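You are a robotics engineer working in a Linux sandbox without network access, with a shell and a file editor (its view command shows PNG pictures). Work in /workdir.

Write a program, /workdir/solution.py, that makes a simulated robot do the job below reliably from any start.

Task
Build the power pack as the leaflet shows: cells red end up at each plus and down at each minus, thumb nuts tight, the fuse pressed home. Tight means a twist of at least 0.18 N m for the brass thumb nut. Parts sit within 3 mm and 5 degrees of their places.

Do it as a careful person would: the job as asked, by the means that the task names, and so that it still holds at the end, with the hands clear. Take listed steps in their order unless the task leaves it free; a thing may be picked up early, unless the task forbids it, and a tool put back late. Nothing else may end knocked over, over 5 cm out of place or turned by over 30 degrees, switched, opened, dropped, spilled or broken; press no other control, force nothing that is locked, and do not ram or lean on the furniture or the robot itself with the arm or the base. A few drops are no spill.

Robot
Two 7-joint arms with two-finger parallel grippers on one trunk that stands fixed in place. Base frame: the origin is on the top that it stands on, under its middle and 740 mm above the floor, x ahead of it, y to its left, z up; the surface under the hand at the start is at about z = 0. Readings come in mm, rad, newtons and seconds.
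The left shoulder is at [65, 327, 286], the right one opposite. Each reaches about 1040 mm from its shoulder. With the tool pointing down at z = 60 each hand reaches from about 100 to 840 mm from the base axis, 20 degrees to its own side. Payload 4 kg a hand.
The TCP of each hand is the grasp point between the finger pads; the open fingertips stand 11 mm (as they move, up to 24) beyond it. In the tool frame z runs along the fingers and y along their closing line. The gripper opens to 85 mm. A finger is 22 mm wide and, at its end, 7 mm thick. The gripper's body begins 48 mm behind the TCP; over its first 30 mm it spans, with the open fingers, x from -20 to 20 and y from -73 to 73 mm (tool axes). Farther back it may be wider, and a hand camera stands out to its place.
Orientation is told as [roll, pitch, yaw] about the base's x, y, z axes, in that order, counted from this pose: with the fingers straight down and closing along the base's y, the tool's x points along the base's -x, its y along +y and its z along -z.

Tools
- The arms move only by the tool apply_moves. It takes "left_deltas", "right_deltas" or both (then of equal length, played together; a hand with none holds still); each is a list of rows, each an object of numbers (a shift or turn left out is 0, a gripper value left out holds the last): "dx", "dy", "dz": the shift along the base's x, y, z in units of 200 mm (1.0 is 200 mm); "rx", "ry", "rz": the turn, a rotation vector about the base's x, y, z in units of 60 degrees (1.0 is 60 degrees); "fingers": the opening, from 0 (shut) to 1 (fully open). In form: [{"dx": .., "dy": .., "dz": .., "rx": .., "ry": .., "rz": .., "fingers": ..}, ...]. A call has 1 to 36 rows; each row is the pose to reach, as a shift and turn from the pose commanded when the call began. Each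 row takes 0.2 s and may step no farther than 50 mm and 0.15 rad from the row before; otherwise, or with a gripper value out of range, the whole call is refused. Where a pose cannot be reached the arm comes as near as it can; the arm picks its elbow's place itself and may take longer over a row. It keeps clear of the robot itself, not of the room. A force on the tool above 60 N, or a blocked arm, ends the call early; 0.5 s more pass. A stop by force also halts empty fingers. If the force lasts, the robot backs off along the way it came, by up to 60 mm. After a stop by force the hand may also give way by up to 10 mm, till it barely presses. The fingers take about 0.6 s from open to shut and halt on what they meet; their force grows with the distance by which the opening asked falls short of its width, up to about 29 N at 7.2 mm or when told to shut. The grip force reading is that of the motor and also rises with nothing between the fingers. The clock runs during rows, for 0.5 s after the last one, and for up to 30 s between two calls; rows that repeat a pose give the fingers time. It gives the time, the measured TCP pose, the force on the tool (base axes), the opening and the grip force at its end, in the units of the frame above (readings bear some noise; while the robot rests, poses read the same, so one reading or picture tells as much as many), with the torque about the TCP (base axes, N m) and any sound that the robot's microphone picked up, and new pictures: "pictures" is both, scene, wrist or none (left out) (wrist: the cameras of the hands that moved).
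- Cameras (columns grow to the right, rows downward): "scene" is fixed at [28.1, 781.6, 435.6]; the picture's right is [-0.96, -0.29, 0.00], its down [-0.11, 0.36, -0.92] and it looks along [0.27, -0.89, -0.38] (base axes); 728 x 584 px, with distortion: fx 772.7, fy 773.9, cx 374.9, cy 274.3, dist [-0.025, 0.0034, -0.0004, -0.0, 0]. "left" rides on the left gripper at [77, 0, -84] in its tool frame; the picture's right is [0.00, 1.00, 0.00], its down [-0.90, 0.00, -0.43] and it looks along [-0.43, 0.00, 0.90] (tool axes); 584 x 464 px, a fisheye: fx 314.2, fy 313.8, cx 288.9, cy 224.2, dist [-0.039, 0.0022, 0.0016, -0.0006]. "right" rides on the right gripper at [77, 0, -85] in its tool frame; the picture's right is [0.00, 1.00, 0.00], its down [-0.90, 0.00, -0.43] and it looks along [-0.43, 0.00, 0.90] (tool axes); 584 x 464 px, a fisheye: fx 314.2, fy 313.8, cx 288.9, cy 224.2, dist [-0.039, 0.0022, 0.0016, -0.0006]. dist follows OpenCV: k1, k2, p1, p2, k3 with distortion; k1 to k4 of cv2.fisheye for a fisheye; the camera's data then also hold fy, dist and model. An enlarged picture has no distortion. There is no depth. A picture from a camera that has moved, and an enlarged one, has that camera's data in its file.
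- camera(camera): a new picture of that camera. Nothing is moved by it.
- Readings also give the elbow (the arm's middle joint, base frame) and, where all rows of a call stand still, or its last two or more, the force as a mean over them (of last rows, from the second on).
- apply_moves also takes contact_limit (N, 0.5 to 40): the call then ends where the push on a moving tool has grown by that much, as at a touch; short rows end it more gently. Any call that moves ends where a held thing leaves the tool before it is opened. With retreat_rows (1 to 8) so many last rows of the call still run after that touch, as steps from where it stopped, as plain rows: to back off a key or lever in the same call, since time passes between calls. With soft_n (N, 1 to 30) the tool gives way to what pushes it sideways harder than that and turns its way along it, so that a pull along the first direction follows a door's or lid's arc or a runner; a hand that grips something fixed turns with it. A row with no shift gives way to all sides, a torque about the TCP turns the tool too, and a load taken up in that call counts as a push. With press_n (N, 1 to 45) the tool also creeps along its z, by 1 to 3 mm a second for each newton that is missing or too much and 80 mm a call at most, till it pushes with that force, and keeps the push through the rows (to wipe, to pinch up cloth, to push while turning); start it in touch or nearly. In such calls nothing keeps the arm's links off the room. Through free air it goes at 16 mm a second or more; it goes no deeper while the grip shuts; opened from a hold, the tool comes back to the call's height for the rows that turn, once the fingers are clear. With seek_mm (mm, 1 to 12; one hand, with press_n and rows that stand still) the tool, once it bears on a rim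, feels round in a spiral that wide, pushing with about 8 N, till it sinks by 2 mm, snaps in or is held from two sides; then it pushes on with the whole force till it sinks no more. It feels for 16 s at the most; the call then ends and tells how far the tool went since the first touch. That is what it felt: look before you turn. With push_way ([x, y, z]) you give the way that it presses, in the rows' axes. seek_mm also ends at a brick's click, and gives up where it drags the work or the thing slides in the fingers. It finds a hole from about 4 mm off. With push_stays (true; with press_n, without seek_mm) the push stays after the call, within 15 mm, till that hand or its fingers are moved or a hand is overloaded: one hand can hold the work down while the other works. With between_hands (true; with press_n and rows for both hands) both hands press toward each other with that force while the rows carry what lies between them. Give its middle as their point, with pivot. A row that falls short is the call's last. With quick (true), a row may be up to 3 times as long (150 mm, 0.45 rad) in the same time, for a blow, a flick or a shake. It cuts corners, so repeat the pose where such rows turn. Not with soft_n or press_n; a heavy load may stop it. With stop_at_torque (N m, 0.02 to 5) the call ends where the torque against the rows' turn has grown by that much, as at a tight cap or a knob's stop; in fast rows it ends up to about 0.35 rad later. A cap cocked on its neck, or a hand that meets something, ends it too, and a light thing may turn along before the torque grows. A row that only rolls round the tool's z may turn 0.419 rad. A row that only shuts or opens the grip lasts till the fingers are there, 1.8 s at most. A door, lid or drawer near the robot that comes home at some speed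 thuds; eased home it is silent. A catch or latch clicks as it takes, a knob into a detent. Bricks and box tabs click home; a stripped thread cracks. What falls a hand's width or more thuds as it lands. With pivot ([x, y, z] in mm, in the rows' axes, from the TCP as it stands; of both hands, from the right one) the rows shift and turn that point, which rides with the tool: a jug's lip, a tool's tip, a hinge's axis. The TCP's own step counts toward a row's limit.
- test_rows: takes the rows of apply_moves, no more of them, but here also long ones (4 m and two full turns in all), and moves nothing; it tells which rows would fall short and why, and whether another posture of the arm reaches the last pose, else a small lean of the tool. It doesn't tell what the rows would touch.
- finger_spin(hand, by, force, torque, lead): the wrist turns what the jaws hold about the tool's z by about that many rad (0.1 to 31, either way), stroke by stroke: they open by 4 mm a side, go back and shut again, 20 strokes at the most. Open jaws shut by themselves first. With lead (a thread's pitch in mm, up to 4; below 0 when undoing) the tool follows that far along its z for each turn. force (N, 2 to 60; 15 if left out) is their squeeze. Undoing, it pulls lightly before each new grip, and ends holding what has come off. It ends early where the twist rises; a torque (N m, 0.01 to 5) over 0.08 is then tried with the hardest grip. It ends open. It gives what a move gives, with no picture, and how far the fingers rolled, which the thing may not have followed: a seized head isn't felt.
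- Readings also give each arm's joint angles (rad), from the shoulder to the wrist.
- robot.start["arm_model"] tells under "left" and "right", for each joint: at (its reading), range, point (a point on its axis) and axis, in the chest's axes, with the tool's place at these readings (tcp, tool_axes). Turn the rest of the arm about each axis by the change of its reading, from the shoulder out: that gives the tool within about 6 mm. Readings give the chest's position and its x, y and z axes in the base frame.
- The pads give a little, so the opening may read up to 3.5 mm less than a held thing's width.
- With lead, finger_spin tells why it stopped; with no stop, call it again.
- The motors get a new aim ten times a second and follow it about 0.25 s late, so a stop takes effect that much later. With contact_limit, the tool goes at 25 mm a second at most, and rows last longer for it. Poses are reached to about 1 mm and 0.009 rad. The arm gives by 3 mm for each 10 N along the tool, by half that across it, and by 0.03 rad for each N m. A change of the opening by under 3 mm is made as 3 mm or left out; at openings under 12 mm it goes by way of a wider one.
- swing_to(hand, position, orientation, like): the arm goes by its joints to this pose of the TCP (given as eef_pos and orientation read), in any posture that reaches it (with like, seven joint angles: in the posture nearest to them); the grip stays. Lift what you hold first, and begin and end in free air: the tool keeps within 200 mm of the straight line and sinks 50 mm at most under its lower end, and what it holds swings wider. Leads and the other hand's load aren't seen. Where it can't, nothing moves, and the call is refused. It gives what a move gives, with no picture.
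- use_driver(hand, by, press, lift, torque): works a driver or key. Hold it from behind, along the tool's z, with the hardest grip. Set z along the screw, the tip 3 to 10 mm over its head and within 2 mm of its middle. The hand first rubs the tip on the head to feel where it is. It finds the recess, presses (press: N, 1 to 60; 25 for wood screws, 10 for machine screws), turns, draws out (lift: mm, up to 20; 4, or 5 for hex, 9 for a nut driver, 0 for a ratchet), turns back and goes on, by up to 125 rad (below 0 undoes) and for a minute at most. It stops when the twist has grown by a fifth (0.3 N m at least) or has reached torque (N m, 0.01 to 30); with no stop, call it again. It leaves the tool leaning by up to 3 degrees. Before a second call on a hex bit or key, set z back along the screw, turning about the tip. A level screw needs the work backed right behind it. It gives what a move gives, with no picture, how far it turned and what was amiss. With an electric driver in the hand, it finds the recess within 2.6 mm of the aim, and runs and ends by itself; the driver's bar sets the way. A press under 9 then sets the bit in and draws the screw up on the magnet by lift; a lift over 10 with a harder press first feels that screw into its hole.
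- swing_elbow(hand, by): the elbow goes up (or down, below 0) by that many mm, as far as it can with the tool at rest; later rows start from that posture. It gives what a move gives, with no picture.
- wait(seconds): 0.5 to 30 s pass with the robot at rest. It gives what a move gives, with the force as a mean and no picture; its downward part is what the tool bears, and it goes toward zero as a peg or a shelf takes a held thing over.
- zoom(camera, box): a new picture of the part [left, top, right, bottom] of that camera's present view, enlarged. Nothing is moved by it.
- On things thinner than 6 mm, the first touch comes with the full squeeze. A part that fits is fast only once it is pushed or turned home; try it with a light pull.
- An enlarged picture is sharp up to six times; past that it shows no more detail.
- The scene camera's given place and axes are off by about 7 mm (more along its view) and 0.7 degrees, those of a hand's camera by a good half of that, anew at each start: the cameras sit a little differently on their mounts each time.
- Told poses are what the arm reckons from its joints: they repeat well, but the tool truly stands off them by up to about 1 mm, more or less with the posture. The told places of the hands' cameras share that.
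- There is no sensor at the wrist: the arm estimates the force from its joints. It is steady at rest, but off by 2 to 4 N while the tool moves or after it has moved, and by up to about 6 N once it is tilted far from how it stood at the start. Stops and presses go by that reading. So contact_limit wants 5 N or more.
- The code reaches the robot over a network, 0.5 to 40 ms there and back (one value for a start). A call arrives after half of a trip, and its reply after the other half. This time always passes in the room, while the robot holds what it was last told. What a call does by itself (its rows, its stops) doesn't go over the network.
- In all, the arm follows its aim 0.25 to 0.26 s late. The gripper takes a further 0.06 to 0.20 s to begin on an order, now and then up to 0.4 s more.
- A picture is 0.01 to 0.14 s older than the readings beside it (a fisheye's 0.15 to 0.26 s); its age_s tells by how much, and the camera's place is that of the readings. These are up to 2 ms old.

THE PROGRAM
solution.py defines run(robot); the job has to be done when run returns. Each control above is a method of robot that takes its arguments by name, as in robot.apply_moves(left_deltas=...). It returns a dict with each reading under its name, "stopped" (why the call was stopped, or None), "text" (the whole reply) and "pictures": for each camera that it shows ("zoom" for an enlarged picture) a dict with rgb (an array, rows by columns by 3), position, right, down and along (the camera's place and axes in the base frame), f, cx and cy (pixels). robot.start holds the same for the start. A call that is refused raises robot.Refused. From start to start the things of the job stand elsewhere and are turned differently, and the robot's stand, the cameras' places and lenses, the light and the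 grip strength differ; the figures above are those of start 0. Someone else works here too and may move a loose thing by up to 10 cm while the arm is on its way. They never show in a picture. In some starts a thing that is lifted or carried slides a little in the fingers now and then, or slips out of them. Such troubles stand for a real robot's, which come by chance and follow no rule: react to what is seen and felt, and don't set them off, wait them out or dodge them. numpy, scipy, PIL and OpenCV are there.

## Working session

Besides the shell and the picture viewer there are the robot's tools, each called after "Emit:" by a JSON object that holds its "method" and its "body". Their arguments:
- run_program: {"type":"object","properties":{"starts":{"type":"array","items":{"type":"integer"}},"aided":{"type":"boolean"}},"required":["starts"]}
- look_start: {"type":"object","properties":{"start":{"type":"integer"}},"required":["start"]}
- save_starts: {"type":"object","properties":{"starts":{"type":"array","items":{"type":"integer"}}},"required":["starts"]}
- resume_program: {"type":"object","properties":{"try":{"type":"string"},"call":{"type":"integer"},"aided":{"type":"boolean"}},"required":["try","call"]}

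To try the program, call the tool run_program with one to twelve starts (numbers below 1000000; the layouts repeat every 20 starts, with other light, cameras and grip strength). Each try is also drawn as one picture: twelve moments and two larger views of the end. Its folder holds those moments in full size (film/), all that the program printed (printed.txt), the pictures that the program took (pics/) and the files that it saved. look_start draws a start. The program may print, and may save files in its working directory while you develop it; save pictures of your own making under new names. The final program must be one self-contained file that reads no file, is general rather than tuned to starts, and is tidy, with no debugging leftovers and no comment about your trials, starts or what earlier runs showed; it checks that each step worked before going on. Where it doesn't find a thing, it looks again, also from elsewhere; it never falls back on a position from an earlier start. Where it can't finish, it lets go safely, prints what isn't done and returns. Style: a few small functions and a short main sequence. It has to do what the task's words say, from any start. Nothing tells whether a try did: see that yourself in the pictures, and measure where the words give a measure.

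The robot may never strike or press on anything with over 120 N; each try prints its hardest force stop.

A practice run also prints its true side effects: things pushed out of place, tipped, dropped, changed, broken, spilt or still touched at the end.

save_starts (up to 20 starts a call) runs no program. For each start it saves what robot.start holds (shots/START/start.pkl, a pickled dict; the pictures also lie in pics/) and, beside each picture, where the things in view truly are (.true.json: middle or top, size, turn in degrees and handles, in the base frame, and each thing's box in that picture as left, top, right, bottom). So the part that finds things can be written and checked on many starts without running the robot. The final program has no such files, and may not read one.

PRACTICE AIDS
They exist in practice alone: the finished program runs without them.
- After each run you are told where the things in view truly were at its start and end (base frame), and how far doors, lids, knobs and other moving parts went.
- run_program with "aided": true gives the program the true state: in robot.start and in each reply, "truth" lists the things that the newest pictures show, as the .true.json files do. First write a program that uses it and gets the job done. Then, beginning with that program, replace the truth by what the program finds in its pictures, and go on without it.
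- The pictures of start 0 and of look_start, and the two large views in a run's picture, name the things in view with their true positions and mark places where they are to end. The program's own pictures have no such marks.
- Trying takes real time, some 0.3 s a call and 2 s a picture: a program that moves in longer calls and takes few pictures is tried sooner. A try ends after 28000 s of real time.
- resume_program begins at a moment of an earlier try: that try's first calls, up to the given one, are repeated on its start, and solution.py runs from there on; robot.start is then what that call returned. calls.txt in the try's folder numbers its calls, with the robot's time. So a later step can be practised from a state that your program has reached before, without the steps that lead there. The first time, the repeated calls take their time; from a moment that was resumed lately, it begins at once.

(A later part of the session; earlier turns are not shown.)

```bash
cd /workdir && cat src/a_shapes.py src/b_vision.py
```

```text
"""Builds the power pack: cells, spacers, contact plate, thumb nuts, fuse.

Each part is found with the hand cameras, measured by fitting its outline to an
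enlarged picture, measured again in the fingers and then set on its seat.
Lengths are in mm, angles in rad, and a pose is a 4 x 4 matrix.
"""
from collections import namedtuple
from contextlib import suppress
from itertools import product

import cv2
import numpy as np
from numpy.linalg import inv, norm
from scipy import ndimage
from scipy.spatial.transform import Rotation


    """A step went wrong; it can be tried anew after another look."""


# ---------------------------------------------------------------- geometry

X, Y, UP = np.eye(3)


def unit(v):
    return np.asarray(v, float) / np.maximum(norm(v, axis=-1, keepdims=True), 1e-9)


def frame(at=(0, 0, 0), turn=(0, 0, 0)):
    pose = np.eye(4)
    pose[:3, :3], pose[:3, 3] = cv2.Rodrigues(np.asarray(turn, float))[0], at
    return pose


def axes(at, y, z):
    pose = frame(at)
    pose[:3, :3] = np.transpose([np.cross(y, z), y, z])
    return pose


def spin(angle):
    return frame(turn=UP * angle)


def spins(count, span=2 * np.pi):
    return [spin(span * i / count) for i in range(count)]


def apply(pose, points):
    return np.asarray(points) @ pose[:3, :3].T + pose[:3, 3]


def shifted(pose, by):
    return frame(by) @ pose


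def turn_between(a, b):
    return Rotation.from_matrix(b[:3, :3] @ a[:3, :3].T).as_rotvec()


def apart(a, b):
    return norm(a[:3, 3] - b[:3, 3])


def angle_between(u, v):
    return np.arctan2(norm(np.cross(u, v)), u @ v)


def ring(size, z, x=0, y=0, corners=24):
    a = np.arange(corners) * 2 * np.pi / corners
    return np.c_[x + size / 2 * np.cos(a), y + size / 2 * np.sin(a), np.full(corners, z)]


def rod(size, low, high, x=0, y=0, corners=24):
    return np.vstack([ring(size, z, x, y, corners) for z in (low, high)])


def block(length, width, low, high, x=0, y=0):
    return np.array(list(product((x - length / 2, x + length / 2), (y - width / 2, y + width / 2), (low, high))))


def bounds(points):
    return points.min(0), points.max(0)


# ---------------------------------------------------------------- the parts

LIGHT, RED, MAGENTA, YELLOW, WARM = unit([[1, 1, 1], [2, -1, -1], [1, -2, 1], [1, 1, -2], [1, 0, -1]])
DARK, GREEN, STEEL, ANY = -LIGHT, -MAGENTA, unit(LIGHT - 1.5 * MAGENTA), np.zeros(3)

# A convex patch whose outline shows in a picture: its corners, the colour in which it differs
# from what is around it, and the way that it must face the camera (longer: from more sides).
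Patch = namedtuple("Patch", "corners colour facing", defaults=[None])
ABOVE = UP * 4
COLUMNS, ROWS, STUDS = (-37.5, -12.5, 12.5, 37.5), (-18, 18), (-68, 68)
BOARD_TOP, BLOCK_TOP, PLATE_TOP, STUD_TOP, LEAFLET_WIDTH = 8, 27, 76.8, 89.4, 420
STANDING, FLIPPED = np.eye(4), frame(turn=X * np.pi)


class Kind:
    """A sort of part: its looks, its body (also as balls), the attitudes in which it can rest and its symmetry.

    The fingers take it by `hold`, and where it stands they go `depth` below the top of that. A holder may hide
    `sunk` of its foot, and its own `solids` hide what lies behind them.
    """

    def __init__(self, name, patches, body, balls=(), rests=(), symmetry=1, hold=None, depth=0, sunk=-9, solids=()):
        self.name, self.patches, self.body, self.depth, self.sunk = name, patches, body, depth, sunk
        self.balls, self.width, self.turns = np.array(balls, float), np.ptp(body[:, 1]), spins(symmetry)
        self.hold, self.solids = body if hold is None else hold, [bounds(solid) for solid in solids]
        self.rests = [shifted(rest, -UP * apply(rest, body)[:, 2].min()) for rest in rests]


def lying(count, span=2 * np.pi):
    return [turn @ frame(turn=Y * np.pi / 2) for turn in spins(count, span)]


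def stick(radius, low, high, x=0):
    return [(x, 0, z, radius) for z in np.linspace(low + radius, high - radius, int((high - low) / radius))]


def slab(length, width, z, radius, step):
    xs, ys = (np.linspace(radius - s / 2, s / 2 - radius, int(s / step) + 1) for s in (length, width))
    return [(x, y, z, radius) for x in xs for y in ys]


CELL_BODY = np.vstack([rod(18.3, -31.5, 31.5), rod(16.3, -32.5, 32.5)])
CELL = Kind("cell", [
    Patch(CELL_BODY, MAGENTA), Patch(np.vstack([rod(18.15, 24.5, 31.5), ring(16.2, 32.5)]), WARM),
    Patch(ring(7.6, 32.7), STEEL, ABOVE), Patch(ring(13.35, -32.7), STEEL, -ABOVE),
], CELL_BODY, stick(9, -32.5, 32.5), [STANDING, FLIPPED] + lying(24), symmetry=24, depth=18, sunk=17)

TUBE = Kind("spacer tube", [
    Patch(rod(14, -34.3, 34.3), ANY), Patch(ring(6, 33), DARK, UP * 1.5), Patch(ring(6, -33), DARK, -UP * 1.5),
], rod(14, -34.3, 34.3), stick(7, -34.3, 34.3), [STANDING] + lying(12, np.pi), symmetry=24, depth=18)

FUSE_HOLDER, TERMINALS = block(34, 11.5, 0, 10), [block(14, 14, 0, 12, x) for x in (-39, 39)]
PLATE = Kind("contact plate", [
    Patch(block(160, 56, -4, 0), GREEN),
    Patch(TERMINALS[0], RED), Patch(TERMINALS[1], MAGENTA), Patch(FUSE_HOLDER, MAGENTA),
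    *[Patch(ring(7, 0, x), MAGENTA, UP * 1.5) for x in STUDS],
    *[Patch(block(42.2, 12, 0.1, 0.1, x, y), MAGENTA, ABOVE) for x in (-25, 25) for y in (-19, 19)],
], np.vstack([block(160, 56, -4, 0), *TERMINALS]), slab(160, 56, -2, 3, 9) + slab(92, 14, 5, 7, 12), spins(72),
    hold=FUSE_HOLDER, depth=8.5, solids=[FUSE_HOLDER, *TERMINALS])

NUT_DISC, NUT_HUB = np.vstack([rod(26, -5.6, 4.8, corners=14), rod(25.4, -6, 5.2, corners=14)]), ring(14.6, -9.7)
NUT = Kind("thumb nut", [
    Patch(rod(25.9, -5.8, 5, corners=14), YELLOW),
    Patch(ring(25.6, 5.2, corners=14), ANY, ABOVE), Patch(ring(6.2, 5.1, corners=14), DARK, ABOVE),
    Patch(ring(25.6, -6, corners=14), ANY, -ABOVE), Patch(ring(5.7, -8.5, corners=14), DARK, -ABOVE),
    Patch(NUT_HUB, ANY, -ABOVE),
], np.vstack([NUT_DISC, NUT_HUB]), [(*p, 6) for p in ring(15, 0, corners=8)], [STANDING, FLIPPED] + lying(12),
    symmetry=14, hold=NUT_DISC, depth=8)
HUB = Kind("hub", [Patch(NUT_HUB, ANY)], NUT_HUB)

FUSE_BODY = np.vstack([block(8.6, 28.4, -10.2, 10.2), block(7.8, 29.2, -10.2, 10.2), block(7.8, 28.4, -10.6, 10.6)])
FUSE_BLADES = [block(0.8, 8.3, -19.7, -10.7, 0, y) for y in (-8.2, 8.2)]
FUSE = Kind("fuse", [
    Patch(FUSE_BODY, YELLOW), *[Patch(blade, ANY) for blade in FUSE_BLADES],
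], np.vstack([FUSE_BODY, *FUSE_BLADES]), [(0, y, z, 4.5) for y in (-10, -3, 3, 10) for z in (-15, -7, 0, 6)],
    spins(12, np.pi) + lying(24), symmetry=2, depth=14, sunk=10, solids=[FUSE_BODY])

CHASSIS = Kind("chassis", [
    Patch(block(104, 64, 4, BLOCK_TOP), DARK), Patch(block(169.2, 89, 4, 4), ANY),
    *[Patch(block(20.1, 12, BLOCK_TOP, BLOCK_TOP, x), c, ABOVE) for x, c in zip(COLUMNS, (RED, LIGHT) * 2)],
    *[Patch(ring(10, 7.8, x, y, 12), LIGHT, UP * 1.03) for x in COLUMNS for y in ROWS],
    *[Patch(ring(2.9, STUD_TOP, x, 0, 12), LIGHT, UP * 1.3) for x in STUDS],
], block(170, 90, 0, 4), slab(170, 90, 0, 4, 9) + slab(104, 64, 18, 9, 12)
    + stick(3, 0, STUD_TOP, -68) + stick(3, 0, STUD_TOP, 68), spins(72))

STUD_TIPS = Kind("studs", [
    *[Patch(np.vstack([rod(5, PLATE_TOP + 1, STUD_TOP - 1.2, x, 0, 12), ring(2.9, STUD_TOP, x, 0, 12)]), MAGENTA)
      for x in STUDS],
], block(141, 5, PLATE_TOP, STUD_TOP))


class Part(namedtuple("Part", "kind pose")):
    """A thing at a pose."""

    @property
    def at(self):
        return self.pose[:3, 3]

    @property
    def body(self):
        return apply(self.pose, self.kind.body)

    @property
    def balls(self):
        return np.c_[apply(self.pose, self.kind.balls[:, :3]), self.kind.balls[:, 3]]

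    @property
    def low(self):
        return self.body[:, 2].min()

    @property
    def top(self):
        return self.body[:, 2].max()

    @property
    def span(self):
        """Its width between the fingers, if its pose is told in the tool's frame."""
        return np.ptp(apply(self.pose, self.kind.hold)[:, 1])

    @property
    def upright(self):
        return abs(self.pose[2, 2]) > 0.85

    @property
    def floor(self):
        return self.low + self.kind.sunk if self.upright else -9


# ---------------------------------------------------------------- measuring in pictures

class View:
    """A picture with its camera; `mount` is how the camera sits off its told pose."""

    def __init__(self, picture, mount):
        self.data, self.rgb = picture, picture["rgb"].astype(np.float32)
        self.told = axes(picture["position"], unit(picture["down"]), unit(picture["along"]))
        self.pose = self.told @ mount
        self.at = self.pose[:3, 3]
        self.free = np.full(self.rgb.shape[:2], 1e6, np.float32)

    def local(self, points):
        return (points - self.at) @ self.pose[:3, :3]

    def project(self, points):
        return to_pixels(self.data, self.local(points))

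    def sample(self, pixels, image):
        pixels = np.asarray(pixels, np.float32)
        return cv2.remap(image, pixels[..., 0], pixels[..., 1], cv2.INTER_LINEAR, borderMode=cv2.BORDER_REPLICATE)

    def behind(self, bodies, nearer=0):
        """Notes convex bodies that hide what lies behind them."""
        layer = np.full_like(self.free, 1e6)
        for near, body in sorted(((norm(b - self.at, axis=1).min(), b) for b in bodies), key=lambda e: -e[0]):
            if self.local(body)[:, 2].min() > 10:
                cv2.fillConvexPoly(layer, cv2.convexHull(self.project(body).astype(np.int32)), near - nearer)
        self.free = np.minimum(self.free, cv2.erode(layer, np.ones((7, 7))))
        return self

    def shows(self, points, pixels):
        last = np.array(self.free.shape[::-1]) - 1
        index = np.clip(pixels, 0, last).astype(int)
        inside = np.all((pixels > 4) & (pixels < last - 4), axis=-1)
        return inside & (norm(points - self.at, axis=-1) < self.free[index[..., 1], index[..., 0]])


def to_pixels(lens, points):
    flat, ahead = points[..., :2], points[..., 2:]
    if lens.get("model") == "fisheye":
        a = np.arctan2(norm(flat, axis=-1, keepdims=True), ahead)
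        flat = unit(flat) * a * np.polyval([*lens["dist"][::-1], 1], a * a)
    else:
        flat = flat / np.maximum(ahead, 1)
    return flat * [lens["f"], lens.get("fy", lens["f"])] + [lens["cx"], lens["cy"]]


def outline(view, kind, pose, spacing=1.7):
    """Points on the outlines of a part (in its own frame), their outward normals in the picture, and colours."""
    eye, found = apply(inv(pose), view.at), []
    for corners, colour, facing in kind.patches:
        if facing is None or unit(eye - corners.mean(0)) @ facing > 1:
            pixels = view.project(apply(pose, corners))
            start = cv2.convexHull(pixels.astype(np.float32), returnPoints=False).ravel()
            end = np.roll(start, -1)
            counts = np.maximum(norm(corners[start] - corners[end], axis=1) // spacing, 1).astype(int)
            share = np.concatenate([(np.arange(n) + 0.5) / n for n in counts])[:, None]
            start, end = np.repeat(start, counts), np.repeat(end, counts)
            normals = unit(pixels[end] - pixels[start])[:, ::-1] * [1, -1]
            found.append((corners[start] * (1 - share) + corners[end] * share, normals, np.tile(colour, (len(end), 1))))
    points, normals, colours = (np.vstack(column) for column in zip(*found))
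    rays, clear = points + unit(eye - points) * np.arange(1, 40, 2)[:, None, None], np.full(len(points), True)
    for low, high in kind.solids:
        clear &= ~np.all((rays > low + 0.5) & (rays < high - 0.5), axis=2).any(axis=0)
    return points[clear], normals[clear], colours[clear]


def contrast(step, colours):
    """How much of a step in colour goes the expected way; where none is expected, any step counts."""
    return np.where(colours.any(axis=-1), np.sum(step * colours, axis=-1), norm(step, axis=-1) / 2)


def nearest_edges(view, pixels, normals, colours, reach):
    """Finds along each normal, within about `reach` pixels, the edge of that colour, and its strength."""
    steps, rows = np.arange(-int(reach) - 5, int(reach) + 6), np.arange(len(pixels))
    lines, across = pixels[:, None] + normals[:, None] * steps[:, None], (normals[:, ::-1] * [1, -1])[:, None]
    profile = sum(view.sample(lines + across * side, view.rgb) for side in (-1.5, 0, 1.5)) / 3
    fall = contrast(-ndimage.gaussian_filter1d(np.log(profile + 20), 1, axis=1, order=1), colours[:, None])
    best = np.argmax((fall * np.exp(-0.5 * (steps / reach) ** 2))[:, 3:-3], axis=1) + 3
    strength = fall[rows, best]
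    change = norm(ndimage.gaussian_filter1d(profile ** 2.2, 1, axis=1, order=1), axis=2)
    best += np.argmax([change[rows, best + k] for k in range(-2, 3)], axis=0) - 2
    before, peak, after = (change[rows, best + k] for k in (-1, 0, 1))
    offset = steps[best] + np.clip((before - after) / np.minimum(before - 2 * peak + after, -1e-6) / 2, -1, 1)
    return pixels + normals * offset[:, None], strength


class Match:
    """The edges in a view that lie nearest to a part's outline."""

    def __init__(self, view, kind, pose, reach, floor):
        self.view, self.size = view, norm(pose[:3, 3] - view.at) / view.data["f"]
        points, normals, colours = outline(view, kind, pose)
        world = apply(pose, points)
        pixels = view.project(world)
        edges, strength = nearest_edges(view, pixels, normals, colours, max(2, reach / self.size))
        seen = view.shows(world, pixels) & (world[:, 2] > floor)
        self.points, self.edges, self.normals = (a[seen & (strength > 0.02)] for a in (points, edges, normals))
        self.seen = seen.sum()

    def misfit(self, pose, camera):
        pixels = to_pixels(self.view.data, apply(inv(camera) @ pose, self.points))
        return np.sum((pixels - self.edges) * self.normals, axis=1) * self.size

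    def score(self, pose):
        return np.sum(abs(self.misfit(pose, self.view.pose)) < max(0.35, self.size)) / max(self.seen, 30)


def settle(misfit, start, spread, scale):
    """One robust least-squares step for parameters that are expected within `spread` of zero."""
    error, step = misfit(start), np.zeros(len(start))
    slopes = np.transpose([(misfit(start + nudge) - error) / 1e-4 for nudge in np.eye(len(start)) * 1e-4])
    for _ in range(8):
        weighted = slopes.T / (1 + ((error + slopes @ step) / scale) ** 2) ** 2 / max(scale * 2, 0.4) ** 2
        step = -np.linalg.solve(weighted @ slopes + np.diag(spread ** -2.0), weighted @ error + start / spread ** 2)
    return start + step


Find = namedtuple("Find", "part score source")


def fit(view, part, spread, reach=4, floor=-10, basis=np.eye(4)):
    """Moves a part's outline onto the edges in a view.

    `spread` is how far it may be off, as shifts along and turns about the axes of `basis`.
    The score is the share of its visible outline that lies on an edge in the end.
    """
    def pose_of(c):
        return frame(part.at + basis[:3, :3] @ c[:3], basis[:3, :3] @ c[3:]) @ shifted(part.pose, -part.at)

    change = np.zeros(6)
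    for span in [r for r in (10, 8, 6, 4, 4, 3, 2, 2, 1.4, 1, 1, 0.7) if r <= reach]:
        match = Match(view, part.kind, pose_of(change), span, floor)
        change = settle(lambda c: match.misfit(pose_of(c), view.pose), change, np.array(spread, float),
                        max(span, 2 * match.size) / 4)
    return Find(Part(part.kind, pose_of(change)), match.score(pose_of(change)), match)


def search(view, guesses, enough, *arguments, **options):
    """Fits from one guess after another, until a fit is good enough; gives the best."""
    best = None
    for guess in guesses:
        found = fit(view, guess, *arguments, **options)
        best = found if best is None or found.score > best.score else best
        if best.score > enough:
            break
    return best


def around(part, distance, plane=STANDING):
    shifts = ring(2 * distance, 0, corners=6) @ plane[:3, :3].T
    return [part] + [Part(part.kind, shifted(part.pose, by)) for by in shifts]


def solve_mount(fits):
    """From fits of the chassis in several views: how the camera sits off its told pose, and how far they disagree."""
    def misfit(c):
        chassis, mount, slacks = level @ frame([c[6], c[7], 0], UP * c[8]), frame(c[:3], c[3:6]), c[9:].reshape(-1, 3)
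        return np.concatenate([f.source.misfit(shifted(chassis, slack), f.source.view.told @ mount)
                               for f, slack in zip(fits, slacks)])

    first, change = fits[0].part.pose, np.zeros(9 + 3 * len(fits))
    level = frame([*first[:2, 3], 0], UP * np.arctan2(first[1, 0], first[0, 0]))
    spread = np.array([4, 4, 7, 0.01, 0.01, 0.01, 30, 30, 0.3] + [0.4] * 3 * len(fits))
    for scale in (10, 3, 1, 0.5):
        change = settle(misfit, change, spread, scale)
    return frame(change[:3], change[3:6]), abs(change[9:]).max()
```

```bash
cd /workdir && cat src/c_find.py src/d_arm.py
```

```text
# ---------------------------------------------------------------- finding things in pictures

def grid(xs, ys, z, step):
    return np.array(list(product(np.arange(*xs, step), np.arange(*ys, step), [z])), float)


def blurred(view, sigma):
    box = (int(sigma * 1.22) * 2 + 1,) * 2
    return cv2.blur(cv2.blur(np.log(view.rgb + 20), box), box)


def read_off(image, pixels):
    index = np.clip(pixels + 0.5, 0, np.array(image.shape[1::-1]) - 1).astype(int)
    return image[index[..., 1], index[..., 0]]


def agreement(view, slopes, kind, rest, places):
    """How well the picture's edges run along the outline of a part that rests at each of some nearby places."""
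    part = Part(kind, shifted(rest, places.mean(0)))
    points, normals, colours = outline(view, kind, part.pose, kind.width / 8)
    above = apply(part.pose, points)[:, 2] > part.floor
    world, normals, colours = apply(rest, points[above]) + places[:, None], normals[above], colours[above]
    pixels = view.project(world)
    (right, down), (u, v) = (read_off(slope, pixels) for slope in slopes), normals.T[..., None]
    fall, stray = contrast(-right * u - down * v, colours), contrast(right * v - down * u, colours)
    marks = (fall * abs(fall) - stray ** 2 / 2) / (fall ** 2 + stray ** 2 + 0.01)
    seen = view.shows(world, pixels)
    return np.sum(marks * seen, axis=1) / np.maximum(seen.sum(1), 0.8 * above.sum())


def scan(view, kind, places, rests):
    """Tries a kind of part in each attitude at the places where its colour stands out; gives the best finds first."""
    scale, blur = view.data["f"] / norm(places - view.at, axis=1).min(), max(1.2, kind.width / 24)
    slopes = [slope * blur * scale * 2.5 for slope in np.gradient(blurred(view, blur * scale), axis=(1, 0))]
    blobs = contrast(blurred(view, kind.width * scale / 4) - blurred(view, kind.width * scale), kind.patches[0].colour)
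    finds = []
    for rest in rests:
        middles = places + UP * apply(rest, kind.patches[0].corners)[:, 2].mean()
        pixels = view.project(middles)
        standing_out = read_off(blobs, pixels) * view.shows(middles, pixels)
        likely = places[standing_out > max(0.04, standing_out.max() / 4)]
        tiles = likely[:, :2] // 50 @ [1, 1000]
        for tile in np.unique(tiles):
            scores = agreement(view, slopes, kind, rest, likely[tiles == tile])
            finds.append(Find(Part(kind, shifted(rest, likely[tiles == tile][scores.argmax()])), scores.max(), view))
    return sorted(finds, key=lambda find: -find.score)


def alike(a, b):
    return a.kind is b.kind and apart(a.pose, b.pose) < 16 and abs(a.pose[:3, 2] @ b.pose[:3, 2]) > 0.9


def cross_check(finds_by_view):
    """The finds of all views, each scored in part by the best like find in another view."""
    def support(find):
        return max((f.score for f in finds if f.source is not find.source and alike(find.part, f.part)), default=0)

    finds = [find for finds in finds_by_view for find in sorted(finds, key=lambda f: -f.score)[:120]]
    return [find._replace(score=0.6 * find.score + 0.4 * support(find)) for find in finds]


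def gap(a, b):
    """The distance between two sets of balls."""
    return np.min(norm(a[:, None, :3] - b[:, :3], axis=2) - a[:, 3:] - b[:, 3])


def brightness(views, points):
    """The brightness at points on the table in each view; not a number where it doesn't show."""
    pixels = [view.project(points) for view in views]
    return np.array([np.where(view.shows(points, p), read_off(blurred(view, 1), p) @ LIGHT, np.nan)
                     for view, p in zip(views, pixels)])


def find_leaflet(views):
    """The middle of the leaflet's foot: the longest stretch where the table ahead gives way to white."""
    points = grid((380, 700), (-400, 400), 0, 4).reshape(80, -1, 3)
    light = brightness(views, points)
    steps = np.nan_to_num(np.clip(np.fmax.reduce(light[:, 4:] - light[:, :-4]), 0, 0.4) - 0.15)
    along = ndimage.uniform_filter1d(steps, LEAFLET_WIDTH // 4, mode="constant")
    return points[2:-2].reshape(-1, 3)[along.argmax()]


def plain_spots(views):
    """Places where most of the pictures show nothing but a bare, even top for 40 mm all round."""
    points, votes = grid((160, 481), (-340, 341), 4, 2).reshape(161, -1, 3), 0
    for light in brightness(views, points):
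        fine, wide = (ndimage.morphological_gradient(np.nan_to_num(light), size) for size in (5, 41))
        marked = (ndimage.maximum_filter(fine, 37) > 0.17) | (wide > 0.35)
        votes = votes + ~ndimage.maximum_filter(np.isnan(light), 41) * np.where(marked, -1, 1)
    return points[20:-20:10, 20:-20:10][votes[20:-20:10, 20:-20:10] > 0]


# ---------------------------------------------------------------- the arms

UPPER_ARM, FOREARM, HAND = 421, 314, 309.5
DOWN = frame(turn=Y * np.pi)
CARRY, PLAIN_POSTURE = 110, [0, 0.4, 0, 1.5, 0, 1.3, 0]
ROW = ("dx", "dy", "dz", "rx", "ry", "rz")


def fingertip(opening):
    """How far the fingertips stand beyond the TCP."""
    return np.sqrt(57.15 ** 2 - (opening / 2 - 6.2) ** 2) - 33.15


def hand_blocks(opening):
    """The hand as blocks in the tool frame: two fingers first, then their links, body, wrist and camera."""
    tip = fingertip(opening)
    fingers = [block(22, 7.5, tip - 38, tip, 0, side * (opening / 2 + 3.75)) for side in (-1, 1)]
    links = [block(28, 26, -48, tip - 22, 0, side * (opening / 2 + 13)) for side in (-1, 1)]
    return fingers + links + [block(40, 142, -100, -42), block(92, 92, -360, -85), block(76, 48, -122, -72, 72)]


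class Arm:
    def __init__(self, robot, name, readings):
        self.robot, self.name, self.readings = robot, name, readings
        self.side = 1 if name == "left" else -1
        self.shoulder = np.array([60.0, 330 * self.side, 286])
        self.lens, self.mount = self.call("camera", camera=name)["pictures"][name], np.eye(4)
        self.camera = inv(self.pose) @ View(self.lens, self.mount).told
        self.aim, self.held, self.parked = self.pose, None, False

    @property
    def pose(self):
        pose = frame(self.read("eef_pos"))
        pose[:3, :3] = Rotation.from_euler("xyz", self.read("orientation")).as_matrix()
        return pose @ DOWN

    def read(self, what):
        return np.array(self.readings[f"{self.name}_{what}"], float)

    def call(self, control, **arguments):
        try:
            reply = getattr(self.robot, control)(**arguments)
        except self.robot.Refused as refusal:
            raise Again(f"the robot refused: {refusal}")
        self.readings.update(reply)
        return reply

    def wrist_axes(self, wrist, way):
        """With the elbow straight up: the wrist's bend, its axis, and how far that is rolled from level."""
        out = wrist - self.shoulder
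        level, reach = unit(np.cross(UP, out)), norm(out)
        dip = np.arccos(np.clip((FOREARM ** 2 + reach ** 2 - UPPER_ARM ** 2) / (2 * FOREARM * reach), -1, 1))
        forearm = apply(frame(turn=level * dip), unit(out))
        axis = unit(np.cross(forearm, way))
        return angle_between(forearm, way), axis, angle_between(axis, level)

    def posture(self, pose):
        """The shoulder-to-wrist distance and the wrist's roll, bend and twist at a pose."""
        way = pose[:3, 2]
        wrist = pose[:3, 3] - HAND * way
        bend, axis, roll = self.wrist_axes(wrist, way)
        twist = np.arctan2(pose[:3, 0] @ axis, pose[:3, 0] @ np.cross(way, axis))
        return norm(wrist - self.shoulder), roll, bend, twist

    def strain(self, pose):
        """Zero for an easy pose, more near the joints' ends, infinite beyond them."""
        reach, roll, bend, twist = self.posture(pose)
        room = min((reach - 252) / 30, (722 - reach) / 30, (2.3 - roll) / 0.8,
                   (bend - 0.3) / 0.3, (1.95 - bend) / 0.2, (2.9 - abs(twist)) / 0.5)
        return np.inf if room < 0 else max(0, 1 - room) * 2

    def flight(self, start, goal):
        """Poses from start to goal that keep the wrist off the shoulder and twist it the way that it can go."""
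        first, last = self.posture(start)[3], self.posture(goal)[3]
        here = norm(start[:2, 3] - self.pose[:2, 3]) < 1
        if here and abs(first + self.side * self.read("joint angles")[6]) > 4:
            first -= np.sign(first) * 2 * np.pi
        ends = np.array([apply(pose, -UP * HAND) - self.shoulder for pose in (start, goal)])
        nearest, narrowest, poses = min(280, *norm(ends, axis=1)), min(260, *norm(ends[:, :2], axis=1)), []
        for t in np.linspace(0, 1, 160):
            way = unit(start[:3, 2] * (1 - t) + goal[:3, 2] * t)
            wrist = start[:3, 3] * (1 - t) + goal[:3, 3] * t - HAND * way
            out = wrist - self.shoulder
            radius = np.sqrt(max(narrowest ** 2, nearest ** 2 - out[2] ** 2))
            wrist[:2] += unit(out[:2]) * max(0, radius - norm(out[:2]))
            axis = self.wrist_axes(wrist, way)[1]
            poses.append(axes(wrist + HAND * way, -axis, way) @ spin(-(first * (1 - t) + last * t)))
        return poses

    def route(self, start, goal, height):
        """Up to the height, across, and down to the goal."""
        over_start, over_goal = (shifted(p, UP * max(0, height - p[2, 3])) for p in (start, goal))
        return thin_out(line(start, over_start) + self.flight(over_start, over_goal) + line(over_goal, goal), start)

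    def rows(self, poses, **extra):
        changes = [np.r_[(p[:3, 3] - self.aim[:3, 3]) / 200, turn_between(self.aim, p) / (np.pi / 3)] for p in poses]
        return {f"{self.name}_deltas": [dict(zip(ROW, change.tolist()), **extra) for change in changes]}

    def play(self, poses, opening=None, **options):
        """One call's rows. They count from the pose last commanded, which is known better than it can be read."""
        fingers = {} if opening is None else {"fingers": float(np.clip(opening / 85, 0, 1))}
        stopped = self.call("apply_moves", **self.rows(poses, **fingers), **options)["stopped"]
        fell_short = not near(self.pose, poses[-1], 8) and norm(self.read("force")) < 12
        self.aim = self.pose if stopped or fell_short else poses[-1]
        return stopped

    def follow(self, poses, **options):
        """Goes through the poses; tells why it was stopped, if it was."""
        for i in range(0, len(poses), 36):
            stopped = self.play(poses[i:i + 36], **options)
            if stopped:
                return stopped
        return None

    def move(self, goal, step=40, **options):
        return self.follow(line(self.aim, goal, step, 0.13), **options)

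    def reach(self, goal, step=40, **options):
        """A straight move through free air."""
        self.expect(goal, self.move(goal, step, **options))
        self.aim = between(self.aim, self.pose, 0.2 if near(self.pose, goal, 1.2) else 1)
        if not near(self.aim, goal, 1):
            self.expect(goal, self.move(goal))

    def expect(self, goal, stopped):
        if stopped or not near(self.pose, goal, 5):
            raise Again(f"the {self.name} hand did not get there: {stopped or 'out of reach'}")

    def feel(self, goal, force):
        """Goes toward a goal until it meets something twice; gives the distance that is left along the way."""
        way = unit(goal[:3, 3] - self.aim[:3, 3])
        for _ in range(2):
            stopped = self.move(goal, 8, contact_limit=force)
            left = (goal[:3, 3] - self.pose[:3, 3]) @ way
            if not stopped or left < 3.5:
                break
        return left

    def height(self, pose):
        """The TCP height at which the hand and its load clear everything on the table."""
        points = np.vstack(hand_blocks(20) + ([self.held.body] if self.held else []))
        return CARRY - (points @ pose[2, :3]).min()

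    def fly(self, goal):
        start = self.aim
        return self.follow(self.route(start, goal, max(self.height(start), self.height(goal))) + [goal])

    def travel(self, goal):
        """Goes over everything to a goal; where a joint comes to its end, once more from the plain posture."""
        stopped = self.fly(goal)
        if not stopped and not near(self.pose, goal, 5):
            self.unwind()
            stopped = self.fly(goal)
        self.expect(goal, stopped)

    def unwind(self):
        """Swings the arm, high above the table, into its plain posture."""
        self.move(shifted(self.aim, UP * max(0, 300 - self.aim[2, 3])))
        goal = self.pointing_down(np.array([340, 200 * self.side, 330]), 0)
        angles = Rotation.from_matrix((goal @ DOWN)[:3, :3]).as_euler("xyz")
        self.call("swing_to", hand=self.name, position=goal[:3, 3].tolist(), orientation=angles.tolist(),
                  like=PLAIN_POSTURE)
        self.aim = self.pose

    def rise(self):
        """Straight up to where the hand and its load clear everything; the first part slowly."""
        heights = np.r_[8, 16, np.arange(30, self.height(self.aim) - self.aim[2, 3] + 15, 15)]
        self.follow([shifted(self.aim, UP * height) for height in heights])

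    def pointing_down(self, at, twist):
        """The upright tool pose at a point with the camera away from the shoulder, then twisted."""
        return axes(at, unit(np.cross(at - self.shoulder, UP)), -UP) @ spin(twist * self.side)

    def can_follow(self, poses):
        poses = poses[::-1][::-(-len(poses) // 36)][::-1]
        return "short" not in self.call("test_rows", **self.rows(poses))["text"]

    def grip(self, opening):
        self.play([self.aim], opening)

    def holds(self, part):
        return -4 < self.read("grip_width") - part.span < 2.5

    def view(self, control="camera", **box):
        """The view from this hand once it is at rest, in which the hand hides all that it covers or borders on."""
        self.call("wait", seconds=0.5)
        picture, = self.call(control, camera=self.name, **box)["pictures"].values()
        return View(picture, self.mount).behind(apply(self.pose, hand_blocks(self.read("grip_width") - 1)[:5]), 60)

    def zoom(self, points, margin=8):
        """An enlarged picture of the points and of `margin` mm round them."""
        local = apply(inv(self.pose @ self.camera @ self.mount), points)
        low, high = bounds(to_pixels(self.lens, local))
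        half = max(44, (high - low).max() / 2 + margin * self.lens["f"] / norm(local, axis=1).mean())
        size = np.array(self.lens["rgb"].shape[1::-1]) - 1
        middle = np.clip((low + high) / 2, 20, size - 20)
        box = np.r_[np.maximum(middle - half, 0), np.minimum(middle + half, size)]
        return self.view("zoom", box=box.tolist())


def near(a, b, within):
    return apart(a, b) < within and norm(turn_between(a, b)) < within / 110


def between(a, b, share):
    return frame(a[:3, 3] * (1 - share) + b[:3, 3] * share, turn_between(a, b) * share) @ shifted(a, -a[:3, 3])


def line(start, goal, step=2, turn_step=0.01):
    count = int(max(apart(start, goal) / step, norm(turn_between(start, goal)) / turn_step)) + 1
    return [between(start, goal, (i + 1) / count) for i in range(count)]


def thin_out(poses, start, step=42, turn=0.13):
    """Keeps as few of the closely spaced poses as give steps within the limits."""
    kept = [start]
    for before, pose in zip([start] + poses, poses):
        if apart(kept[-1], pose) > step or np.sum(kept[-1][:3, :3] * pose[:3, :3]) < 1 + 2 * np.cos(turn):
            kept.append(before)
    return kept[1:] + [poses[-1]]
```

```bash
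cd /workdir && cat src/e_plan.py src/f_bench.py
```

```text
# ---------------------------------------------------------------- choosing a grasp

LEANS = np.radians([0, 10, -10, 20, -20, 30, -30, 42, -42, 50, -50])
PLAY = 12
ROBOT_BODY = np.array([(60, y, z, 52) for y in (-330, 330) for z in range(0, 340, 30)]
                      + [(x, 0, z, 42) for x in (0, 30) for z in (30, 70, 100)]
                      + [(0, 0, z, 25) for z in range(130, 500, 30)], float)
Room = namedtuple("Room", "balls leaflet")
Plan = namedtuple("Plan", "cost arm part grasp end")


def finger_pose(part, across, down, lean):
    """The tool pose that has the pads' bite on the part's middle, or on the half that will be its upper one."""
    square, tool = axes(part.at, across, down), frame(turn=Y * lean)
    low, high = bounds(apply(inv(square) @ part.pose, part.kind.hold))
    tip = fingertip(high[1] - low[1])
    pad = apply(tool, np.mgrid[-11:12:2, 0:1, tip - 36:tip + 1:2].reshape(3, -1).T)
    deepest = low[2] + part.kind.depth if part.upright else min(8, high[2] - 1.2)
    middle = 0 if part.upright else np.sin(lean) * low[0] * 0.4
    sink = deepest - pad[:, 2].max()
    bite = pad[pad[:, 2] + sink > low[2]].mean(0)
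    return square @ shifted(tool, (middle - bite[0], (low[1] + high[1]) / 2, sink))


def grasps(part):
    """Every way to take a part across its y axis, or by its ends if it lies: the part so turned, and the tool pose."""
    options = [Part(part.kind, part.pose @ turn) for turn in part.kind.turns[:(len(part.kind.turns) + 1) // 2]]
    levelest = min(abs(option.pose[2, 1]) for option in options)
    for turned in options:
        x, y, z = turned.pose[:3, :3].T
        down = min((z, -z) if part.upright else (x, -x), key=lambda v: v[2])
        if abs(y[2]) < levelest + 0.06:
            for across, lean in product((y, -y) if part.upright else (y, -y, z, -z), LEANS):
                yield turned, finger_pose(turned, across, down, lean)


def lean_of(tool):
    return angle_between(tool[:3, 2], -UP)


def backed_off(tool, by):
    return tool @ frame((0, 0, -by))


def hover_over(grasp):
    return backed_off(grasp, max(45, (CARRY + 24 - grasp[2, 3]) * np.cos(lean_of(grasp))))


def clearance(tool, opening, room):
    """The least gap between the hand and the things round it, the table and the leaflet, which leans back."""
    blocks = np.array(hand_blocks(opening))
    low, high = blocks.min(1), blocks.max(1)
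    centres = apply(inv(tool), room.balls[:, :3])[:, None]
    gaps = norm(np.maximum(np.maximum(low - centres, centres - high), 0), axis=2) - room.balls[:, 3:]
    ahead, aside, up = np.moveaxis(apply(tool, blocks) - room.leaflet, -1, 0)
    before_leaflet = np.maximum(0.7 * up - ahead - 12, np.maximum(abs(aside) - LEAFLET_WIDTH / 2 - 40, up - 290))
    return min(gaps.min(), up[2:].min() - 10, before_leaflet.min())


def awkwardness(arm, poses, opening, room):
    """The cost of having the hand at these poses: by its lean, its joints and its clearance. Infinite if it can't be."""
    if poses[0][2, 2] > -0.6 or abs(poses[0][2, 1]) > 0.5:
        return np.inf
    total = (lean_of(poses[0]) / 0.35) ** 2 + sum(arm.strain(pose) for pose in poses) / 2
    for pose in poses:
        room_left = clearance(pose, opening, room) if total < np.inf else 0
        total += np.inf if room_left < 0 else max(0, 8 - room_left) ** 2 / 12
    return total


def placings(arm, held, goals, room):
    """The cost and the tool pose for each goal at which the hand can set down what it holds, the best first."""
    opening, release, options = held.span + PLAY, inv(held.pose), []
    for extra, goal in goals:
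        tool = goal @ release
        options.append((extra + awkwardness(arm, [tool, shifted(tool, UP * 60)], opening, room), tool))
    return sorted((option for option in options if option[0] < np.inf), key=lambda option: option[0])


def detour(arm, tool):
    """The cost of getting to a pose from where the hand is."""
    return 0.7 * arm.parked + min(1, norm(turn_between(arm.aim, tool))) / 2


def make_plans(arms, part, goals, room):
    """The ways to take a part and bring it to one of the goals (a cost and a pose each), the best first."""
    plans, ends = [], {}
    for arm, (turned, grasp) in product(arms, list(grasps(part))):
        held = Part(part.kind, inv(grasp) @ turned.pose)
        way = [grasp, backed_off(grasp, 25), hover_over(grasp), shifted(grasp, UP * (CARRY - part.low))]
        picking = awkwardness(arm, way, held.span + PLAY, room) + detour(arm, grasp) + 2 * abs(held.pose[1, 2])
        if picking < np.inf:
            key, twist = (arm.name, *np.round(held.pose[:3, :3] * 20).ravel()), arm.posture(grasp)[3]
            if key not in ends:
                ends[key] = [(cost, end, arm.posture(end)[3]) for cost, end in placings(arm, held, goals, room)]
            mine = [Plan(picking + cost + abs(twist - last) / 8, arm, turned, grasp, end) for cost, end, last in ends[key]]
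            plans += sorted(mine, key=lambda plan: plan.cost)[:7:3]
    return sorted(plans, key=lambda plan: plan.cost)


# ---------------------------------------------------------------- knowing where things are

NEEDED = {PLATE: 1, CELL: 8, FUSE: 1, NUT: 2, TUBE: 2}
SUPPORTS = np.array([0, BOARD_TOP, 20])
RESTING = (6, 6, 0.01, 0.001, 0.001, 0.2)
LEVEL = (6, 6, 5, 0.002, 0.002, 0.2)
TILTED = (6, 6, 6, 0.15, 0.15, 0.2)
GRIPPED = (2, 1, 0.4, 0.01, 0.01, 0.01)
SLID = (3, 1, 3, 0.01, 0.01, 0.01)


class Bench:
    """What is known of the things on the table, and the two arms that look at them."""

    def __init__(self, robot):
        readings = dict(robot.start)
        self.arms = [Arm(robot, name, readings) for name in ("left", "right")]
        self.chassis, self.leaflet, self.spots = None, X * 450, []
        self.loose, self.fitted, self.misses, self.bumps = [], [], [], []
        self.surveys, self.attempt = 0, 0

    @property
    def busy_arm(self):
        return min(self.arms, key=lambda arm: (not arm.held, arm.parked))

    def pack(self):
        return [self.chassis] + [Part(kind, self.chassis.pose @ seat) for kind, seat in self.fitted]

    def others(self, part=None):
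        return [p for p in self.loose + self.pack() if not (part and p.kind is part.kind and apart(p.pose, part.pose) < 10)]

    def forget(self, part):
        self.loose = [p for p in self.loose if apart(p.pose, part.pose) > 1]

    def room(self, part=None):
        return Room(np.vstack([ROBOT_BODY, *self.bumps] + [p.balls for p in self.others(part)]), self.leaflet)

    def park(self, arm):
        if not arm.parked:
            arm.travel(frame((165, 600 * arm.side, 330), UP * -1.9 * arm.side) @ DOWN)
            arm.parked = True

    def call_on(self, arm):
        for other in self.arms:
            if other is not arm:
                self.park(other)
        arm.parked = False
        if abs(arm.read("joint angles")[0]) > 2:
            arm.unwind()

    def overlook(self, arm, x, y, twist):
        self.call_on(arm)
        arm.travel(arm.pointing_down(np.array([x, y, 270]), twist))
        return arm.view()

    def look(self, arm, part, points=None, margin=8):
        """An enlarged view of a part, with all that is known to stand before it."""
        hiders = [p.body for p in self.others(part) if p.kind not in (CHASSIS, PLATE)] if self.chassis else []
        hiders += [apply(arm.pose, arm.held.body)] if arm.held else []
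        return arm.zoom(part.body if points is None else apply(part.pose, points), margin).behind(hiders)

    def is_over_pack(self, points):
        return np.all(abs(apply(inv(self.chassis.pose), points)[..., :2]) < (85, 45), axis=-1)

    def table(self, view, kind, height):
        """The places near a view's camera where a kind of part may be."""
        places = grid((70, 620), (-560, 480), height, max(2.5, kind.width / 14))
        ahead, aside, _ = (places - self.leaflet).T
        in_front = (ahead < 0) | (abs(aside) > LEAFLET_WIDTH / 2)
        return places[in_front & (norm((places - view.at)[:, :2], axis=1) < 330)]

    def sightings(self, view, kind):
        """Finds of a kind on the table and, once something has gone amiss, of fallen ones on each level of the pack."""
        view.behind([part.body for part in self.pack() if part.kind is kind])
        places = self.table(view, kind, 20 if kind is PLATE and self.surveys == 1 else BOARD_TOP)
        on_pack, fallen = self.is_over_pack(places), [rest for rest in kind.rests if Part(kind, rest).top < 40]
        finds = scan(view, kind, places if self.surveys > 1 else places[~on_pack], kind.rests)
        for level in (BLOCK_TOP, PLATE_TOP) if self.surveys > 1 and on_pack.any() else ():
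            finds += scan(view, kind, places[on_pack] + UP * (level - BOARD_TOP), fallen)
        return [find for find in finds if find.score > 0.1]

    def landmark(self):
        """The part by which the pack is seen best, and its seat."""
        return next(((kind, seat) for kind, seat in self.fitted if kind is PLATE), (CHASSIS, STANDING))

    def measure_pack(self, arm, guess=None):
        kind, seat = self.landmark()
        part = guess or Part(kind, self.chassis.pose @ seat)
        view = self.look(arm, part, None if kind is PLATE else block(140, 64, 4, 50))
        found = search(view, around(part, 9), 0.75, (8, 8, 6, 0.01, 0.01, 0.15), 8)
        if found.score < 0.5:
            raise Again("the pack is not where it was")
        self.chassis = Part(CHASSIS, found.part.pose @ inv(seat))
        return found

    def guesses_of_pack(self, view):
        kind, seat = self.landmark()
        rests = kind.rests
        if self.chassis:
            yield None
        if self.fitted:
            rests = [rest for rest in rests if rest[:3, 0] @ self.chassis.pose[:3, 0] > -0.1]
        for find in scan(view, kind, self.table(view, kind, Part(kind, seat).low), rests)[:4]:
            yield find.part

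    def find_pack(self, arm):
        """Looks for the pack from above, from one place after another."""
        for x, y, twist in ((290, 0, 0.6), (230, -40, -0.8), (360, 60, -1.2), (300, -120, 1.4), (300, 120, 1.4)):
            for guess in self.guesses_of_pack(self.overlook(arm, x, y, twist)):
                with suppress(Again):
                    return self.measure_pack(arm, guess)
        raise Again("the chassis is not to be seen")

    def calibrate(self, arm):
        """Finds how the hand's camera sits, from views of the chassis all round."""
        self.find_pack(arm)
        fits, (x, y, _) = [], self.chassis.at
        for twist, offset, height in ((2, 55, 190), (0.7, -55, 150), (-0.7, 55, 150), (-2, -55, 190)):
            with suppress(Again):
                arm.travel(arm.pointing_down(np.array([max(x, 215), y, height]), twist) @ frame((-15, offset, 0)))
                fits.append(self.measure_pack(arm))
                arm.mount, misfit = solve_mount(fits)
        if len(fits) < 3 or misfit > 2:
            raise Again("the views of the chassis do not agree")

    def survey(self):
        """Looks the whole table over, from other angles each time."""
        turn, shift = 0.5 * np.sin(2.4 * self.surveys), 50 * np.sin(1.7 * self.surveys)
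        self.surveys += 1
        self.take_stock([self.overlook(arm, 300 + shift, y * arm.side, twist + turn)
                         for arm in sorted(self.arms, key=lambda arm: arm.parked)
                         for y, twist in ((20, -0.6), (250, -1.2), (250, 1.5))])

    def take_stock(self, views):
        """Lists the parts that are still to be fitted."""
        self.leaflet, self.spots, self.loose = find_leaflet(views), plain_spots(views), []
        for kind, needed in NEEDED.items():
            missing = needed - sum(fitted is kind for fitted, _ in self.fitted)
            finds = cross_check([self.sightings(view, kind) for view in views]) if missing else []
            for part, score, view in sorted(finds, key=self.doubt):
                if missing and score > 0.2 and self.is_vacant(part) and view.shows(part.at, view.project(part.at)):
                    self.loose.append(part)
                    views = [view.behind([] if kind is PLATE else [part.body]) for view in views]
                    missing -= 1

    def doubt(self, find):
        unlikely = int(find.part.upright == (find.part.kind is FUSE)) + int(self.is_over_pack(find.part.at))
        return 0.1 * unlikely + 0.2 * sum(alike(find.part, miss) for miss in self.misses) - find.score

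    def is_vacant(self, part):
        return all(gap(part.balls, other.balls) > -4 for other in self.others() if other.kind is not CHASSIS)

    def measure(self, arm, part):
        """Looks at a loose part from close by and corrects what is known of it."""
        view = self.look(arm, part, margin=30)
        self.forget(part)
        found = self.identify(view, part)
        if not found or found.score < 0.55:
            self.misses.append(part)
            raise Again(f"the {part.kind.name} is not where it was")
        self.loose.insert(0, found.part)
        return found.part

    def identify(self, view, part):
        """The best fit round a part's last known place, whichever way up it now is."""
        finds = scan(view, part.kind, grid((-28, 29), (-28, 29), 0, 2) + [*part.at[:2], part.low], part.kind.rests)
        best_of_each = {round(find.part.pose[2, 2]): find.part for find in finds[::-1] if self.is_vacant(find.part)}
        return max((refine(view, guess) for guess in best_of_each.values()), key=merit, default=None)

    def measure_held(self, arm):
        view = arm.zoom(apply(arm.pose, arm.held.body), 10)
        found = fit_held(view if arm.held.kind is PLATE else View(view.data, arm.mount), arm.pose, arm.held)
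        if found.score < 0.4 or not arm.holds(arm.held):
            raise Again(f"the {arm.held.kind.name} is not in the fingers as it was")
        arm.held = Part(arm.held.kind, inv(arm.pose) @ found.part.pose)

    def check_seated(self, arm, kind, seat):
        self.measure_pack(arm)
        part = Part(kind, self.chassis.pose @ seat)
        found = fit(self.look(arm, part), part, (3, 3, 0.01, 0.03, 0.03, 0.2), 3, max(BLOCK_TOP, part.floor))
        if found.score < 0.45 or apart(found.part.pose, part.pose) > 2.6:
            raise Again(f"the {kind.name} is not in its seat")

    def adopt(self, kind, seat):
        """Counts a part as fitted if it was seen on its seat: it may be fast there and must not be lifted."""
        for part in self.loose:
            if part.kind is kind and part.upright and apart(part.pose, self.chassis.pose @ seat) < 12:
                self.forget(part)
                self.fitted.append((kind, seat))
                return True
        return False


def merit(found):
    """A fit's score. An upturned nut looks like an upright one but for its hub, so the hub decides."""
    if found.part.kind is NUT and found.part.pose[2, 2] < -0.85:
        return found.score + fit(found.source.view, Part(HUB, found.part.pose), RESTING, 1.4).score - 0.3
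    return found.score


def fit_held(view, tool, held):
    """How a part sits in the fingers: much as it sat, unless it has clearly slid, or swung about the pads."""
    def swung(angle):
        return Part(held.kind, tool @ frame(UP * 12, Y * angle) @ frame(UP * -12) @ held.pose)

    ray = swung(0).at - view.at
    found = fit(view, swung(0), GRIPPED, 1.4, basis=axes(ray, unit(np.cross(ray, tool[:3, 0])), unit(ray)))
    slid = around(swung(0), 4, tool @ frame(turn=X * np.pi / 2))
    turned = [swung(angle * way) for angle in (0.1, 0.2, 0.3, 0.4, 0.5, 0.6) for way in (1, -1)]
    for guesses, good in ((slid, 0.75), (turned, 0.55)):
        if found.score < good:
            moved = search(view, guesses, 0.9, SLID, 3, basis=tool)
            found = moved if moved.score > max(0.55, found.score + 0.12) else found
    return found


def refine(view, guess):
    """A part's exact pose. It is taken to rest level on the table or a board unless it clearly doesn't."""
    turned = [Part(guess.kind, frame(guess.at, UP * angle) @ shifted(guess.pose, -guess.at)) for angle in (0.15, -0.15)]
    level = search(view, [guess] + turned + around(guess, 3)[1:], 0.85, LEVEL, 4, guess.floor)
    drop, ray = min(SUPPORTS - level.part.low, key=abs), level.part.at - view.at
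    resting = fit(view, Part(guess.kind, shifted(level.part.pose, ray / ray[2] * drop)), RESTING, 2, guess.floor)
    tilted = search(view, [level.part, guess], 0.8, TILTED, 6, guess.floor)
    return max((resting.score + 0.2 * (abs(drop) < 3), 2, resting), (level.score + 0.1, 1, level), (tilted.score, 0, tilted))[2]
```

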